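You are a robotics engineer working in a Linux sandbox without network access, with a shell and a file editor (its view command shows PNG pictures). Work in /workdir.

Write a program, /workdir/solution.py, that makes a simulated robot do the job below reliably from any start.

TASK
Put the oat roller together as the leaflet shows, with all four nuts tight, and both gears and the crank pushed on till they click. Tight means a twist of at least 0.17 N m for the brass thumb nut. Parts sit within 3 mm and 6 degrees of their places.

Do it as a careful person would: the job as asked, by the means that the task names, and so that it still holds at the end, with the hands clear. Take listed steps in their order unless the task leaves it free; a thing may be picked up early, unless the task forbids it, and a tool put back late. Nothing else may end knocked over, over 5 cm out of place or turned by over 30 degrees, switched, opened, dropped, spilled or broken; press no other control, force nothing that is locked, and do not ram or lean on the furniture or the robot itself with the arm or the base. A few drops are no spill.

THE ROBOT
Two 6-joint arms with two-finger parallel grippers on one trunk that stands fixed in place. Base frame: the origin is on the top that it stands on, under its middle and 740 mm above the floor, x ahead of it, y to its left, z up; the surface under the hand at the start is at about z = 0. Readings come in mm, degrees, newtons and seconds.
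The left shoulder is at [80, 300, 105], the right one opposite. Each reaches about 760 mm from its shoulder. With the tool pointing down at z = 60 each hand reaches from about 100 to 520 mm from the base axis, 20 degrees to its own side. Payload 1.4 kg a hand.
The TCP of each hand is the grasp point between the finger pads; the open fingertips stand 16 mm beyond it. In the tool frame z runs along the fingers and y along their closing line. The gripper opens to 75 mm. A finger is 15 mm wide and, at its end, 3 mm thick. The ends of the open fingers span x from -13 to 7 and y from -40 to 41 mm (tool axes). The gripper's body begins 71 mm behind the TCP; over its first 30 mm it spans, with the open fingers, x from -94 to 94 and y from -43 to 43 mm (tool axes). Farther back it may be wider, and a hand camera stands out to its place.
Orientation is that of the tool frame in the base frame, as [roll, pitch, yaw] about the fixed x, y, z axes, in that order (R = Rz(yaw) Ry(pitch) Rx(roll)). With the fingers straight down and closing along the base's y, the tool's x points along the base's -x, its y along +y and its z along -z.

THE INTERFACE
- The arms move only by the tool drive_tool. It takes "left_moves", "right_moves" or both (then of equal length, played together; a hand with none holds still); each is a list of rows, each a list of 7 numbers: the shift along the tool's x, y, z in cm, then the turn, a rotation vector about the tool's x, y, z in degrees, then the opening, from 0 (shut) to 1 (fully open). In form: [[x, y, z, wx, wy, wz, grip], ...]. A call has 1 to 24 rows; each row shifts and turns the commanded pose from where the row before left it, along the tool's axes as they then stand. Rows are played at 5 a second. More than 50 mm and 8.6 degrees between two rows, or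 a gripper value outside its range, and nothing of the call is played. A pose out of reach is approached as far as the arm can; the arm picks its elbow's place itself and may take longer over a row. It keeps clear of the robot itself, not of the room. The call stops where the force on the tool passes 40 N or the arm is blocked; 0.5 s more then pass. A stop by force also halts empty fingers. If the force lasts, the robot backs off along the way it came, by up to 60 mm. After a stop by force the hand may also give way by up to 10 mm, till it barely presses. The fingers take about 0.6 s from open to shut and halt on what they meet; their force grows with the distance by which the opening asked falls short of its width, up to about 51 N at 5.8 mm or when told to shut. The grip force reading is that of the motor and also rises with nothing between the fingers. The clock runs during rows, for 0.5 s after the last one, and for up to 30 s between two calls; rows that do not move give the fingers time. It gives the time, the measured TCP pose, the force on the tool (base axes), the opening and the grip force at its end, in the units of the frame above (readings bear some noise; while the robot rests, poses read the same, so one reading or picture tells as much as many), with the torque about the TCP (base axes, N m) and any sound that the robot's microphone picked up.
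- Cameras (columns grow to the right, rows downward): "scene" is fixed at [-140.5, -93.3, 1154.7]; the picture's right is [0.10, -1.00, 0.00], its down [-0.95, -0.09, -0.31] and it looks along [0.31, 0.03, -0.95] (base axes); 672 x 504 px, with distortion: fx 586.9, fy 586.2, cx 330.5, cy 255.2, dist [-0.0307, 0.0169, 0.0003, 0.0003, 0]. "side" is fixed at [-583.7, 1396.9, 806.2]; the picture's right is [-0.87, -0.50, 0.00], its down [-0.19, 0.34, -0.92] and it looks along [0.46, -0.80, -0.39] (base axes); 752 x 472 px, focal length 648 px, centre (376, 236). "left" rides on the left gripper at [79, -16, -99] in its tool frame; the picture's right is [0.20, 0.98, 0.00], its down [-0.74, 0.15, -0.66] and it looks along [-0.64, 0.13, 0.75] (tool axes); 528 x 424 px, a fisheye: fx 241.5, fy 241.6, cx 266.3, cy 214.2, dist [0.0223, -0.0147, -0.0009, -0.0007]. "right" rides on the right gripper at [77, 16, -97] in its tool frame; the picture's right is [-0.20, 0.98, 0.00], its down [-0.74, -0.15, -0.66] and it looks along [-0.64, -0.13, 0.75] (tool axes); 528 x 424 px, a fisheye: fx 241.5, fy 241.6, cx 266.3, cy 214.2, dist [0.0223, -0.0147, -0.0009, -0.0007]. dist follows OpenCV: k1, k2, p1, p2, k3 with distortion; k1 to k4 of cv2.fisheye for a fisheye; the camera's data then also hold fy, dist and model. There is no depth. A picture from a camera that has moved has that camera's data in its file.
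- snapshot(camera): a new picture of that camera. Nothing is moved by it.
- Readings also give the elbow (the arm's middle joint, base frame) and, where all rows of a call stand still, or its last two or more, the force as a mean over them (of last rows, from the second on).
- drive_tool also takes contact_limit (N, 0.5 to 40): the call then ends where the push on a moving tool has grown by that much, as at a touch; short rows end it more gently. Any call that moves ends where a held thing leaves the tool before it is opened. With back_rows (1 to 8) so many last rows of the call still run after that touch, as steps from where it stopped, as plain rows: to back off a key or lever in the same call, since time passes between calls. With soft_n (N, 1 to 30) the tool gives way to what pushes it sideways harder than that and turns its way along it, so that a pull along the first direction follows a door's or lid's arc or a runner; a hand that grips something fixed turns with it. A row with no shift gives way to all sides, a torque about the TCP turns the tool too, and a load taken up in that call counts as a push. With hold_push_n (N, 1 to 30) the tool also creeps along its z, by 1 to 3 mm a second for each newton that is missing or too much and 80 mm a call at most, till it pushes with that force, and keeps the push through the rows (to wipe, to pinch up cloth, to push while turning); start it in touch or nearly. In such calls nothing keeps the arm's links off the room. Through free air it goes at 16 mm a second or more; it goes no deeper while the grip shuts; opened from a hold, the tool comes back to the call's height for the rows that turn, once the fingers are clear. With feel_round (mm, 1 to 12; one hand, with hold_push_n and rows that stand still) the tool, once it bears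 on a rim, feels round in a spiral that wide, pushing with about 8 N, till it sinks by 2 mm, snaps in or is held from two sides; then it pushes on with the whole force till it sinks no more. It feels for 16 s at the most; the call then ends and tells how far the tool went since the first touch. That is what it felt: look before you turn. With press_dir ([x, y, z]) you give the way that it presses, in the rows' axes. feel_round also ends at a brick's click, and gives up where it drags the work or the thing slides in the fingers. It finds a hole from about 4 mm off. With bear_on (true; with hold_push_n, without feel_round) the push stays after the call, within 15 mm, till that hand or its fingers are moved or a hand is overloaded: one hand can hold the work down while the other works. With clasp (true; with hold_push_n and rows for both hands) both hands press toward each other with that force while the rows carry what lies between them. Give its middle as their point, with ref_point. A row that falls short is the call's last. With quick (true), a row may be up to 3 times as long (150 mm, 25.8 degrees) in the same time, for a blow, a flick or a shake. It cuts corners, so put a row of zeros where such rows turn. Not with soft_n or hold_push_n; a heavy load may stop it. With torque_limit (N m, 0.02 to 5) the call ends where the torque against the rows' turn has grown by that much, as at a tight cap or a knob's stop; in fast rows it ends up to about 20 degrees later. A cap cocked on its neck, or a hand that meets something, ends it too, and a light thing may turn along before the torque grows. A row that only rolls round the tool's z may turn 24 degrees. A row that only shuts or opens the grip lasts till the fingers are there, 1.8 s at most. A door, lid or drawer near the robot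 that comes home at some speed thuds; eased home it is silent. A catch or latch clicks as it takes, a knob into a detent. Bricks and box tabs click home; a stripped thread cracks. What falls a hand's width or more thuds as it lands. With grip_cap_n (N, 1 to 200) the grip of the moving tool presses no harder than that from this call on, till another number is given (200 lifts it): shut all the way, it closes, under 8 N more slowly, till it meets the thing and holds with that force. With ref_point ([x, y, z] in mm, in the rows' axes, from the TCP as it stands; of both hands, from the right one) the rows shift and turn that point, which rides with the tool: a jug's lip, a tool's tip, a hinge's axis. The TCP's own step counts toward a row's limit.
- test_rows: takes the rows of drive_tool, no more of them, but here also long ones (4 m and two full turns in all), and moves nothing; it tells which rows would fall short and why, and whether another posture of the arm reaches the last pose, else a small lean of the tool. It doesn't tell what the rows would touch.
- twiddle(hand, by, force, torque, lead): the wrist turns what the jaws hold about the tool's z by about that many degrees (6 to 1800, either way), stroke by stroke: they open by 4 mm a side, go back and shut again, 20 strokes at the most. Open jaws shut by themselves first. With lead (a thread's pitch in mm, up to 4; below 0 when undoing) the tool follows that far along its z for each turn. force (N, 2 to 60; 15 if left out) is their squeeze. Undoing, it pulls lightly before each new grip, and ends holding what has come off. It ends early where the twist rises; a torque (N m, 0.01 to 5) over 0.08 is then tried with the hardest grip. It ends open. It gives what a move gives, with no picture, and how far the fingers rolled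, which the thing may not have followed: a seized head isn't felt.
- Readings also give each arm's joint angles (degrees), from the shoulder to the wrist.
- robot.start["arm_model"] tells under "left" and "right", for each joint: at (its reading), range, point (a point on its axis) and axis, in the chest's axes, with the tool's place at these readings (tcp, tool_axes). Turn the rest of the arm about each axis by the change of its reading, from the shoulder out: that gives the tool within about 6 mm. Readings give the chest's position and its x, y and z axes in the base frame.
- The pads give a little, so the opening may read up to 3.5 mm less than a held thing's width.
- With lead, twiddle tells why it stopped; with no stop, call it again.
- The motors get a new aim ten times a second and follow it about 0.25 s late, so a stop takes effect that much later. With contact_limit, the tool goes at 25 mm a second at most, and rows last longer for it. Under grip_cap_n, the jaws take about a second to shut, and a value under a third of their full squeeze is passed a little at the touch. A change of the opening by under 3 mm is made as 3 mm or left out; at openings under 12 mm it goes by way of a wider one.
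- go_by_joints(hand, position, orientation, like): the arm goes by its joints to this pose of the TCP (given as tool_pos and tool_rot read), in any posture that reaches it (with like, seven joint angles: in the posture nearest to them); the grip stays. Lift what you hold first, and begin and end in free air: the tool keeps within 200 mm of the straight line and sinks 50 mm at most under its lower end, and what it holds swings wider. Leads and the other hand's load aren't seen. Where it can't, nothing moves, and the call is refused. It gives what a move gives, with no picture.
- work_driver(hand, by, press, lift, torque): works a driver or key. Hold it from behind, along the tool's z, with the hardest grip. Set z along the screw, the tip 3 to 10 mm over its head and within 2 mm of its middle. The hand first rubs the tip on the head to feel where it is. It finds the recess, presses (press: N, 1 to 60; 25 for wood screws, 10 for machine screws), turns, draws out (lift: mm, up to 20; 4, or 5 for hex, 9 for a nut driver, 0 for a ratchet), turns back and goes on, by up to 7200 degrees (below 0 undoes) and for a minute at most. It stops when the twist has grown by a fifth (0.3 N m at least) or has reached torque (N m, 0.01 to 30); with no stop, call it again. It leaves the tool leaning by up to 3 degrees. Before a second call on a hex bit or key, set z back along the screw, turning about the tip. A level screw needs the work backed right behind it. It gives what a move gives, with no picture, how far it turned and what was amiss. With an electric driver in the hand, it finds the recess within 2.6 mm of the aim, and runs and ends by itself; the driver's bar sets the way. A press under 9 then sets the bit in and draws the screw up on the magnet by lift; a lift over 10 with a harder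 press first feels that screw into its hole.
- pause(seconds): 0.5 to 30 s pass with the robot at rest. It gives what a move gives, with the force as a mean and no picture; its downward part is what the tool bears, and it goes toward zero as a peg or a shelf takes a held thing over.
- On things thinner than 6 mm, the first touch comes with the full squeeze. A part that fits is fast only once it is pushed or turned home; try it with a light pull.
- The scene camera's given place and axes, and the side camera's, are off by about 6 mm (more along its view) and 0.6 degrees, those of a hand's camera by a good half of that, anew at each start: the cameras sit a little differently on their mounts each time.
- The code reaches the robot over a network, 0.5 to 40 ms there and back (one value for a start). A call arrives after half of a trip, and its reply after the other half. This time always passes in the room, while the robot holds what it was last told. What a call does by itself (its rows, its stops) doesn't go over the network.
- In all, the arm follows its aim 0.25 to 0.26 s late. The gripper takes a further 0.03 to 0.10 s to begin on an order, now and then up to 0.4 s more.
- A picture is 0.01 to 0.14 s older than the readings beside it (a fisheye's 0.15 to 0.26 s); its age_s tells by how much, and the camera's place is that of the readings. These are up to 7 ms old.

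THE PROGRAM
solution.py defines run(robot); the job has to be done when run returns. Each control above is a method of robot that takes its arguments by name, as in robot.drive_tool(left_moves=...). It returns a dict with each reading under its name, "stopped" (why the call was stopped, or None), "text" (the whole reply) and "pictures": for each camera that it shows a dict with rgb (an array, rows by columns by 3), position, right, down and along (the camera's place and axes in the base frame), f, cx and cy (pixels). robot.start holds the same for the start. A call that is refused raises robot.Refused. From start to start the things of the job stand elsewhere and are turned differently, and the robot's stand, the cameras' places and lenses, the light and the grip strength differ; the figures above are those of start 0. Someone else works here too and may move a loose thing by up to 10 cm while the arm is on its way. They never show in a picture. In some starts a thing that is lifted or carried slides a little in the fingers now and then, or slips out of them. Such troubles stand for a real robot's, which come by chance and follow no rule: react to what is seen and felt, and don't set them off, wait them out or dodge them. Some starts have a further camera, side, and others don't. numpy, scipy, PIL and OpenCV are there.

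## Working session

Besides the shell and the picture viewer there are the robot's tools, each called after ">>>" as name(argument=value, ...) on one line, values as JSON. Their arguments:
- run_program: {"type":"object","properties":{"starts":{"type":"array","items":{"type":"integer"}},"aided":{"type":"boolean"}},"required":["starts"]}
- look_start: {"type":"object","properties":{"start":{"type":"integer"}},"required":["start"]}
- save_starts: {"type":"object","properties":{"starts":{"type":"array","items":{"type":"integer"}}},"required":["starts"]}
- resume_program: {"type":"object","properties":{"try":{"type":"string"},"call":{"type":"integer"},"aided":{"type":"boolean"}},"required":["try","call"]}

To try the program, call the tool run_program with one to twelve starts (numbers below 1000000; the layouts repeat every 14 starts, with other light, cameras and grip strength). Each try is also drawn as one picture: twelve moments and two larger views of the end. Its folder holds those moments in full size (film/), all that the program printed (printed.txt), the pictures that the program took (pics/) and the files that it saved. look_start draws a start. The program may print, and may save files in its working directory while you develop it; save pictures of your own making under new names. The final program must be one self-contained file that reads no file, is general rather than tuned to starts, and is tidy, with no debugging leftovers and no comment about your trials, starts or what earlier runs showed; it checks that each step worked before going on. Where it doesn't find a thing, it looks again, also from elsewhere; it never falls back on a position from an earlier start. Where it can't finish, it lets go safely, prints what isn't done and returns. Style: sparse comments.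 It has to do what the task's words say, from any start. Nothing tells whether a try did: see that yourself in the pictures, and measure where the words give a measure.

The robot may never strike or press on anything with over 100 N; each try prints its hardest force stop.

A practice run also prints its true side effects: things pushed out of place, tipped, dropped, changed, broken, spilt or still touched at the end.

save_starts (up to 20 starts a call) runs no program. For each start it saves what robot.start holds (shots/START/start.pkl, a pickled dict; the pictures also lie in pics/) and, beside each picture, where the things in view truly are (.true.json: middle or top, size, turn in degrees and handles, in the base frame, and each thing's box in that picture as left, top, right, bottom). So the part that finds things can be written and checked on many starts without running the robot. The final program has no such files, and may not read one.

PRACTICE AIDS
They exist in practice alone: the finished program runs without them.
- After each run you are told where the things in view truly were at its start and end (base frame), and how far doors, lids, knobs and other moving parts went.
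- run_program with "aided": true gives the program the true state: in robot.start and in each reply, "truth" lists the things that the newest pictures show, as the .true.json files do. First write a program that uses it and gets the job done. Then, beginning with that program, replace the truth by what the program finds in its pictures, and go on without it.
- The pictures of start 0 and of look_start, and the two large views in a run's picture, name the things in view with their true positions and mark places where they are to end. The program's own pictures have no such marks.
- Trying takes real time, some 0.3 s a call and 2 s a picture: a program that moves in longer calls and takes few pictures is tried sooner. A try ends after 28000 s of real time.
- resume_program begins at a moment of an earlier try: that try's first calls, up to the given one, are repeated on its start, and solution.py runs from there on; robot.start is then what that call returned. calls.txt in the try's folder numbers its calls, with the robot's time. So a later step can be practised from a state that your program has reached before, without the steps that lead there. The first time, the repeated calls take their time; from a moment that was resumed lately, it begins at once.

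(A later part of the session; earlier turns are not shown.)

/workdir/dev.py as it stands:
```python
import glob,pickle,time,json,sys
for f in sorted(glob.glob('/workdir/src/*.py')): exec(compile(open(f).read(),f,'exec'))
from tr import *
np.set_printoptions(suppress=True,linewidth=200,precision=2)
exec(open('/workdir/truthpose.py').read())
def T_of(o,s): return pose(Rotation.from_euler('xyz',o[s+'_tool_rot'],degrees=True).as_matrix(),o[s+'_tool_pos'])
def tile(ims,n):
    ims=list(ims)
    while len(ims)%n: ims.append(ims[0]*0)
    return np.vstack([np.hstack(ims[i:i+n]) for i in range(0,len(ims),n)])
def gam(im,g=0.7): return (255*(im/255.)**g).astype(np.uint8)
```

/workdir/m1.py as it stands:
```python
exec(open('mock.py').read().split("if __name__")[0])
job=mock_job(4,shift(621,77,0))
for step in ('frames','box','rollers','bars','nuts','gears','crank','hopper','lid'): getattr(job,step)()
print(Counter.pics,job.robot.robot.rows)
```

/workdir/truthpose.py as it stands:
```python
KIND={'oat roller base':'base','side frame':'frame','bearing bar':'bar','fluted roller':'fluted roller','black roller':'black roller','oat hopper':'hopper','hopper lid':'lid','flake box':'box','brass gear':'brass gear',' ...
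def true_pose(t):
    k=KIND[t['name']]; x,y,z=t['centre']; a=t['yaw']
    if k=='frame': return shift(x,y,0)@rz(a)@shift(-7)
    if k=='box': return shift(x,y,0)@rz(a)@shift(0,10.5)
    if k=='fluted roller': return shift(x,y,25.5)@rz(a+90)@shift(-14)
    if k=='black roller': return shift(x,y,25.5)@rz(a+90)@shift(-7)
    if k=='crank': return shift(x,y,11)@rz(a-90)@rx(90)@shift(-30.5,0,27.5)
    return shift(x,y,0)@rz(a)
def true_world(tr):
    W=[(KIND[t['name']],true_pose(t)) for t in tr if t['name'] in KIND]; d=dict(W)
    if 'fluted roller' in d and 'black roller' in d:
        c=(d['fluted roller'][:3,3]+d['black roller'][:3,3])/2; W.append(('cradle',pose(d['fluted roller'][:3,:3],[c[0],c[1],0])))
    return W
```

```bash
cd /workdir; wc -l src/*.py e.py mock.py m1.py truthpose.py; cat mk.sh; cat e.py
```

```text
  231 src/a_geom.py
  137 src/b_shape.py
   66 src/c_view.py
  124 src/d_parts.py
  396 src/e_world.py
  210 src/g_plan.py
  125 src/h_arm.py
  253 src/i_job.py
  269 src/j_kit.py
  108 src/z_dev.py
   12 e.py
   38 mock.py
    4 m1.py
   14 truthpose.py
 1987 total
cat src/*.py truthpose.py e.py > solution.py
def run(robot):
    robot=Counter(robot)
    try:
        job=Job(robot); aided_start(job,robot)
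        job.world.things.append(Thing(job.world,'leaflet',shift(621,77,0)@rz(-1)))
        for a in job.arms:
            a.look(); a.look()
        steps=('frames','rollers','bars','gears','crank')
        if np.linalg.norm(np.array(robot.start['pictures']['scene']['position'])-pickle.load(open('/workdir/shots/4/start.pkl','rb'))['pictures']['scene']['position'])<5: steps=('frames','rollers','bars','hopper','lid','gears','crank')
        for step in steps:
            dev_step(job,step); show_truth(job,'bar','white gear','brass gear','crank','hopper','lid',*ROLLERS)
    except Exception: log(traceback.format_exc())
```

```bash
cd /workdir; cat src/a_geom.py src/b_shape.py src/c_view.py
```

```text
from functools import cached_property, lru_cache
from itertools import islice, product

import cv2
import numpy as np
from scipy.linalg import block_diag
from scipy.spatial import ConvexHull, cKDTree
from scipy.spatial.distance import cdist
from scipy.spatial.transform import Rotation


# ---------------------------------------------------------------- poses

def unit(v):
    v = np.asarray(v, float)
    return v / (np.linalg.norm(v, axis=-1, keepdims=True) + 1e-12)


def rotvec(w):
    return cv2.Rodrigues(np.asarray(w, float))[0]


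def log_rot(R):
    return Rotation.from_matrix(R).as_rotvec()


def pose(R=None, p=(0, 0, 0)):
    T = np.eye(4)
    if R is not None:
        T[:3, :3] = R
    T[:3, 3] = p
    return T


def shift(x=0.0, y=0.0, z=0.0):
    return pose(None, (x, y, z))


def turn(axis, deg):
    a = np.radians(deg)
    i, j = (axis + 1) % 3, (axis + 2) % 3
    T = np.zeros(np.shape(a) + (4, 4))
    T[..., axis, axis] = T[..., 3, 3] = 1
    T[..., i, i] = T[..., j, j] = np.cos(a)
    T[..., j, i] = np.sin(a)
    T[..., i, j] = -T[..., j, i]
    return T


def rx(deg):
    return turn(0, deg)


def ry(deg):
    return turn(1, deg)


def rz(deg):
    return turn(2, deg)


def inv(T):
    return np.linalg.inv(T)


def apply(T, P):
    P = np.asarray(P, float)
    if T.ndim == 2:
        return P @ T[:3, :3].T + T[:3, 3]
    return P @ np.swapaxes(T[..., :3, :3], -1, -2) + (T[..., None, :3, 3] if P.ndim > 1 else T[..., :3, 3])


def moved(T, d):
    T = T.copy()
    T[..., :3, 3] += d
    return T


def nudge(T, twist):
    """T moved by a small turn and shift given in its own frame."""
    return T @ pose(rotvec(twist[:3]), twist[3:])


def twist_of(T):
    return np.r_[log_rot(T[:3, :3]), T[:3, 3]]


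def adjoint(T):
    R = T[:3, :3]
    return np.block([[R, np.zeros((3, 3))], [np.cross(T[:3, 3], R.T).T, R]])


def gap(A, B):
    """Distance (mm) and angle (degrees) between two poses."""
    c = (np.trace(A[:3, :3].T @ B[:3, :3]) - 1) / 2
    return float(np.linalg.norm(A[:3, 3] - B[:3, 3])), float(np.degrees(np.arccos(np.clip(c, -1, 1))))


def blend(A, B, t):
    R = A[:3, :3] @ rotvec(t * log_rot(A[:3, :3].T @ B[:3, :3]))
    return pose(R, (1 - t) * A[:3, 3] + t * B[:3, 3])


def yaw_of(T):
    return float(np.degrees(np.arctan2(T[1, 0] - T[0, 1], T[0, 0] + T[1, 1])))


def wrap(deg):
    return (deg + 180.0) % 360.0 - 180.0


DOWN = ry(180)


# ---------------------------------------------------------------- cameras

class Lens:
    def __init__(self, pic):
        self.fx, self.fy = pic['f'], pic.get('fy', pic['f'])
        self.cx, self.cy = pic['cx'], pic['cy']
        self.fish = pic.get('model') == 'fisheye'
        self.k = np.zeros(5)
        if pic.get('dist') is not None:
            self.k[:len(pic['dist'])] = pic['dist']
        self.h, self.w = pic['rgb'].shape[:2]

    def _bend(self, x, y):
        k1, k2, p1, p2, k3 = self.k
        r2 = np.minimum(x * x + y * y, 2.0)
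        g = 1 + r2 * (k1 + r2 * (k2 + r2 * k3))
        return (x * g + 2 * p1 * x * y + p2 * (r2 + 2 * x * x),
                y * g + p1 * (r2 + 2 * y * y) + 2 * p2 * x * y)

    def _swell(self, t):
        t2 = np.minimum(t * t, 2.2)
        k = self.k
        return 1 + t2 * (k[0] + t2 * (k[1] + t2 * (k[2] + t2 * k[3])))

    def project(self, P):
        P = np.asarray(P, float)
        x, y, z = P[..., 0], P[..., 1], P[..., 2]
        if self.fish:
            r = np.sqrt(x * x + y * y) + 1e-9
            t = np.arctan2(r, z)
            s = t * self._swell(t) / r
            x, y = x * s, y * s
        else:
            z = np.maximum(z, 1e-3)
            x, y = self._bend(x / z, y / z)
        return np.stack([self.cx + self.fx * x, self.cy + self.fy * y], -1)

    def rays(self, uv):
        uv = np.asarray(uv, float)
        a, b = (uv[..., 0] - self.cx) / self.fx, (uv[..., 1] - self.cy) / self.fy
        if self.fish:
            r = np.sqrt(a * a + b * b) + 1e-9
            t = r
            for _ in range(8):
                t = r / self._swell(t)
            return np.stack([a / r * np.sin(t), b / r * np.sin(t), np.cos(t)], -1)
        x, y = a, b
        for _ in range(8):
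            u, v = self._bend(x, y)
            x, y = x + a - u, y + b - v
        return unit(np.stack([x, y, np.ones_like(x)], -1))


def camera_pose(pic):
    u, _, vt = np.linalg.svd(np.array([pic['right'], pic['down'], pic['along']], float).T)
    return pose(u @ vt, pic['position'])


# ---------------------------------------------------------------- arm kinematics

UPPER, FORE, WRIST = 264.0, np.array([60.0, 245.0]), 74.0
TCP_FROM_WRIST = np.array([44.2, 0.0, 166.2])
STRAIGHT = float(np.degrees(np.arctan2(*FORE)))
Q_LOW = np.array([-148.0, -88, 2, -88, 2, -118])
Q_HIGH = np.array([173.0, 118, 175, 88, 178, 118])


class Chain:
    """Joints: yaw, three pitches, wrist swing, wrist roll."""

    def __init__(self, side):
        self.sign = -1.0 if side == 'left' else 1.0
        self.foot = np.array([60.0, -300.0 * self.sign, 104.8])

    def frames(self, q):
        q = np.moveaxis(np.asarray(q, float), -1, 0)
        F = [shift(*self.foot) @ rz(self.sign * q[0])]
        F.append(F[-1] @ shift(20) @ ry(q[1]))
        F.append(F[-1] @ shift(z=UPPER) @ ry(q[2]))
        F.append(F[-1] @ shift(-FORE[0], 0, FORE[1]) @ ry(q[3]))
        F.append(F[-1] @ shift(z=WRIST) @ rx(self.sign * (q[4] - 90)))
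        F.append(F[-1] @ rz(self.sign * q[5]))
        return F

    def forward(self, q):
        return self.frames(q)[-1] @ shift(*TCP_FROM_WRIST)

    def axes(self, F):
        return [s * f[..., :3, k] for f, k, s in zip(F, (2, 1, 1, 1, 0, 2), (self.sign, 1, 1, 1, self.sign, self.sign))]

    def effort(self, q, point, force):
        """Joint torques (N m) that put a force (base axes) on a point given in the tool frame."""
        F = self.frames(q)
        p = apply(F[-1], TCP_FROM_WRIST + point)
        return np.stack([np.sum(a * np.cross(p - f[..., :3, 3], force), -1) for f, a in zip(F, self.axes(F))], -1) / 1000

    def inverse(self, T):
        """Joint angles for one pose or a stack of poses, and the least margin to a limit (degrees)."""
        R = T[..., :3, :3]
        w = T[..., :3, 3] - R @ TCP_FROM_WRIST - self.foot
        yaw = np.arctan2(w[..., 1], w[..., 0])
        c, s = np.cos(yaw)[..., None], np.sin(yaw)[..., None]
        out, across, up = c * R[..., 0, :] + s * R[..., 1, :], c * R[..., 1, :] - s * R[..., 0, :], R[..., 2, :]
        pitch = np.arctan2(out[..., 2], up[..., 2]) % (2 * np.pi)
        swing = -np.arcsin(np.clip(across[..., 2], -1, 1))
        roll = np.arctan2(across[..., 0], across[..., 1])
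        r = np.hypot(w[..., 0], w[..., 1]) - 20 - WRIST * np.sin(pitch)
        z = w[..., 2] - WRIST * np.cos(pitch)
        fore, kink = np.hypot(*FORE), np.arctan2(*FORE)
        cos_elbow = (r * r + z * z - UPPER ** 2 - fore ** 2) / (2 * UPPER * fore)
        elbow = np.arccos(np.clip(cos_elbow, -1, 1))
        shoulder = np.arctan2(r, z) - np.arctan2(fore * np.sin(elbow), UPPER + fore * np.cos(elbow))
        q = np.degrees(np.stack([self.sign * yaw, shoulder, elbow + kink, pitch - shoulder - elbow - kink,
                                 np.pi / 2 + self.sign * swing, self.sign * roll], -1))
        margin = np.minimum(q - Q_LOW, Q_HIGH - q).min(-1)
        stretch = np.where(cos_elbow < 1, np.degrees(elbow) - 8, -8 - 100 * (cos_elbow - 1))
        return q, np.minimum(margin, stretch)


# ---------------------------------------------------------------- shapes

PAINTS = ('table', 'dark', 'green', 'red', 'brass', 'white', 'steel', 'wood')


class Shape:
    """A union of convex solids, with sampled creases, cylinder limbs and surface points."""

    def __init__(self, step=2.5):
        self.step = step
        self.solids, self.corners, self.paint = [], [], []
        self.lines, self.marks, self.rods = [], [], []

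    def _along(self, a, b):
        a, b = np.asarray(a, float), np.asarray(b, float)
        n = int(np.linalg.norm(b - a) / self.step + 0.63) or 1
        return a + np.outer((np.arange(n) + 0.5) / n, b - a), np.tile(unit(b - a), (n, 1))

    def _circle(self, centre, axis, r, n=None):
        n = n or max(12, int(2 * np.pi * r / self.step))
        u, v = np.eye(3)[(axis + 1) % 3], np.eye(3)[(axis + 2) % 3]
        t = 2 * np.pi * (np.arange(n)[:, None] + 0.5) / n
        return centre + r * (np.cos(t) * u + np.sin(t) * v), np.cos(t) * v - np.sin(t) * u

    def loft(self, a, b, paint, creases=True):
        """The convex solid between two matching polygons."""
        a, b = np.asarray(a, float), np.asarray(b, float)
        a2, b2 = np.roll(a, -1, 0), np.roll(b, -1, 0)
        normals = unit(np.vstack([np.cross(a, a2).sum(0), np.cross(b, b2).sum(0), np.cross(b2 - a, b - a2)]))
        corners = np.vstack([a, b])
        normals *= np.sign(np.sum(normals * (np.vstack([a[0], b[0], a]) - corners.mean(0)), 1))[:, None]
        self.solids.append(np.c_[normals, -(corners @ normals.T).max(0)])
        self.corners.append(corners)
        self.paint.append(paint)
        if creases:
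            for ends in ((a, a2), (b, b2), (a, b)):
                self.lines += [self._along(p, q) for p, q in zip(*ends)]
        return self

    def prism(self, axis, lo, hi, outline, paint):
        return self.loft(*[[np.roll([h, *p], axis) for p in outline] for h in (lo, hi)], paint)

    def box(self, x, y, z, paint):
        return self.prism(2, *z, [(x[0], y[0]), (x[1], y[0]), (x[1], y[1]), (x[0], y[1])], paint)

    def rod(self, axis, lo, hi, r, paint, at=(0, 0), r_hi=None, rims=(True, True)):
        ends, radii = [np.roll([h, *at], axis).astype(float) for h in (lo, hi)], (r, r_hi or r)
        self.loft(*[self._circle(e, axis, s, 12 if r < 8 else 20)[0] for e, s in zip(ends, radii)], paint, False)
        self.lines += [self._circle(e, axis, s) for e, s, rim in zip(ends, radii, rims) if rim]
        if r_hi is None:
            centres, axes = self._along(*ends)
            self.rods.append(np.c_[centres, axes, np.full(len(centres), r)])
        return self

    def hole(self, axis, level, r, at=(0, 0)):
        self.marks.append(self._circle(np.roll([level, *at], axis), axis, r))
        return self

    def depth(self, P):
        """Signed distance (a lower bound) of points from each solid."""
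        return np.maximum.reduceat(P @ self.planes[:, :3].T + self.planes[:, 3], self.first, -1)

    def done(self):
        self.planes = np.vstack(self.solids)
        self.first = np.cumsum([0] + [len(s) for s in self.solids[:-1]])
        self.hull = np.vstack(self.corners)
        self.middle = (self.hull.min(0) + self.hull.max(0)) / 2
        self.radius = np.linalg.norm(self.hull - self.middle, axis=1).max()
        P, D = (np.vstack(x) for x in zip(*self.lines))
        u = unit(np.cross(D, [0.31, 0.53, 0.79]))
        t = np.arange(16)[:, None, None] * np.pi / 8
        inside = self.depth(P + 0.7 * (np.cos(t) * u + np.sin(t) * np.cross(D, u))).min(-1) < 1e-6
        count = inside.sum(0)
        crease = (count < 7) | ((count > 9) & (count < 15))
        P, D = (np.vstack(x) for x in zip((P[crease], D[crease]), *self.marks))
        rods = np.vstack(self.rods) if self.rods else np.zeros((0, 7))
        self.point = np.vstack([P, rods[:, :3], rods[:, :3]])
        self.along = np.vstack([D, rods[:, 3:6], rods[:, 3:6]])
        self.limb = np.r_[np.zeros(len(P)), rods[:, 6], -rods[:, 6]]
        return self

    @cached_property
    def skin(self):
        """Points on the outer surface, and the paint at each."""
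        points, paints, pitch = [], [], max(2.0, self.step / 3)
        for corners, paint in zip(self.corners, self.paint):
            a, b = np.split(corners, 2)
            a2, b2 = np.roll(a, -1, 0), np.roll(b, -1, 0)
            quads = list(zip(a, a2, b, b2))
            quads += [(p, q, cap.mean(0), cap.mean(0)) for cap, cap2 in ((a, a2), (b, b2)) for p, q in zip(cap, cap2)]
            for p, q, r, s in quads:
                u = np.linspace(0, 1, int(max(np.linalg.norm(q - p), np.linalg.norm(s - r)) / pitch) + 2)[:, None]
                v = np.linspace(0, 1, int(np.linalg.norm(r - p) / pitch) + 2)[:, None, None]
                points.append(((1 - v) * (p + u * (q - p)) + v * (r + u * (s - r))).reshape(-1, 3))
                paints.append(np.full(len(points[-1]), PAINTS.index(paint)))
        P, paints = np.vstack(points), np.concatenate(paints)
        keep = np.unique(np.round(P / (1.5 * pitch)).astype(int), axis=0, return_index=True)[1]
        keep = keep[self.depth(P[keep]).min(1) > -0.3]
        return P[keep], paints[keep]

    @cached_property
    def balls(self):
        """Spheres (x, y, z, radius) that cover the surface."""
        P = self.skin[0]
        cell = np.unique(np.round(P / 24).astype(int), axis=0, return_inverse=True)[1].ravel()
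        groups = [P[cell == k] for k in range(cell.max() + 1)]
        centres = [(g.min(0) + g.max(0)) / 2 for g in groups]
        return np.array([[*c, np.linalg.norm(g - c, axis=1).max()] for c, g in zip(centres, groups)])

    def edges(self, eye):
        """Edge points as seen from eye (in the shape's frame)."""
        v = eye - self.point
        v -= self.along * np.sum(v * self.along, 1)[:, None]
        s = np.abs(self.limb) / np.maximum(np.linalg.norm(v, axis=1), 2 * np.abs(self.limb) + 1e-6)
        v = unit(v)
        return (self.point + (np.abs(self.limb) * s)[:, None] * v
                + (self.limb * np.sqrt(1 - s * s))[:, None] * np.cross(self.along, v))

    def cast(self, eye, P, swell=0.0):
        """Fraction of the way from eye to each point at which each solid is entered (inf: missed)."""
        a = self.planes[:, :3] @ eye + self.planes[:, 3] - swell
        b = (P - eye) @ self.planes[:, :3].T
        t = -a / np.where(np.abs(b) < 1e-9, 1e-9, b)
        enter = np.maximum.reduceat(np.where(b <= -1e-9, t, 0.0), self.first, 1)
        leave = np.minimum.reduceat(np.where(b > -1e-9, t, np.inf), self.first, 1)
        return np.where(enter < leave, enter, np.inf)

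    def hides(self, eye, P, swell=-0.25):
        d = unit(P - eye)
        c = self.middle - eye
        near = np.flatnonzero(np.linalg.norm(c - d * np.maximum(d @ c, 0)[:, None], axis=1) < self.radius + abs(swell))
        out = np.zeros(len(P), bool)
        if len(near):
            out[near] = self.cast(eye, P[near], swell).min(1) < 1
        return out


# ---------------------------------------------------------------- pictures

def lookup(image, uv, mode=cv2.INTER_LINEAR):
    flat = np.clip(np.asarray(uv, np.float32).reshape(-1, 2), -9, 9000)
    grid = np.zeros((len(flat) // 512 + 1, 512, 2), np.float32)
    grid.reshape(-1, 2)[:len(flat)] = flat
    out = cv2.remap(image, grid, None, mode).reshape(grid.size // 2, -1)[:len(flat)]
    return out.reshape(uv.shape[:-1] + image.shape[2:])


class View:
    def __init__(self, pic):
        self.lens = Lens(pic)
        self.rgb = pic['rgb'][..., :3].astype(np.float32)
        self.soft = cv2.GaussianBlur(self.rgb, (0, 0), 0.5)
        grain = np.abs(self.rgb - cv2.blur(self.rgb, (3, 3)))[self.rgb.sum(2) > 60]
        self.floor = 2.0 + 1.2 * float(np.median(grain))
        self.fields = {}

    def field(self, blur):
        """Edge strength with its doubled direction angle, blurred."""
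        if not self.fields:
            im = cv2.GaussianBlur(self.rgb, (0, 0), 0.8)
            gx, gy = cv2.Scharr(im, -1, 1, 0) / 32, cv2.Scharr(im, -1, 0, 1) / 32
            a, b = (gx * gx - gy * gy).sum(2), 2 * (gx * gy).sum(2)
            power = np.hypot(a, b)
            size = np.sqrt(power)
            local = cv2.dilate(size, np.ones((5, 5), np.uint8))
            scale = power / (power + 4 * self.floor ** 2) * size / (local + 1e-3) / (power + 1e-3)
            self.fields[0] = np.dstack([a * scale, b * scale]).astype(np.float32)
        if blur not in self.fields:
            self.fields[blur] = cv2.GaussianBlur(self.fields[0], (0, 0), blur) * np.float32(np.hypot(1, blur))
        return self.fields[blur]

    def inside(self, Pc, uv):
        ok = (uv[..., 0] > 3) & (uv[..., 0] < self.lens.w - 4) & (uv[..., 1] > 3) & (uv[..., 1] < self.lens.h - 4)
        return ok & (unit(Pc)[..., 2] > 0.47)

    def trace(self, Pc, Dc):
        """Pixels of edge points, their normals, and the pixels moved along these per mm."""
        uv = self.lens.project(Pc)
        J = np.stack([self.lens.project(Pc + 0.05 * e) - uv for e in np.eye(3)], -1) / 0.05
        t = np.einsum('nij,nj->ni', J, Dc)
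        n = unit(t)[:, ::-1] * [1, -1]
        return uv, n, np.einsum('ni,nij->nj', n, J), np.linalg.norm(t, axis=1)

    def peaks(self, uv, n, reach):
        """Offsets along n of the colour edges near uv, and their strengths (0 to 1)."""
        s = np.arange(-reach - 1, reach + 1.01, 0.5)
        line = uv[:, None] + s[:, None] * n[:, None]
        t = (n[:, ::-1] * [1, -1])[:, None]
        profile = sum(lookup(self.soft, line + k * t, cv2.INTER_CUBIC) for k in (-1, 0, 1)) / 3
        g = np.linalg.norm(profile[:, 2:] - profile[:, :-2], axis=2)
        a, b, c = g[:, :-2], g[:, 1:-1], g[:, 2:]
        offset = s[2:-2] + 0.25 * np.clip((a - c) / np.minimum(a - 2 * b + c, -1e-6), -1, 1)
        strength = b * b / (b * b + 6 * self.floor ** 2) * np.sqrt(b / (b.max(1, keepdims=True) + 1e-6))
        return offset, np.where((b >= a) & (b > c) & (b > self.floor), strength, 0.0)


def associate(offset, strength, expected, spread):
    """The likeliest edge for each point, and its weight."""
    like = strength * np.exp(-0.5 * ((offset - expected[:, None]) / spread) ** 2)
    rows, best = np.arange(len(like)), like.argmax(1)
    return offset[rows, best], like[rows, best] ** 2 / (like.sum(1) + 0.1) / 0.9
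```

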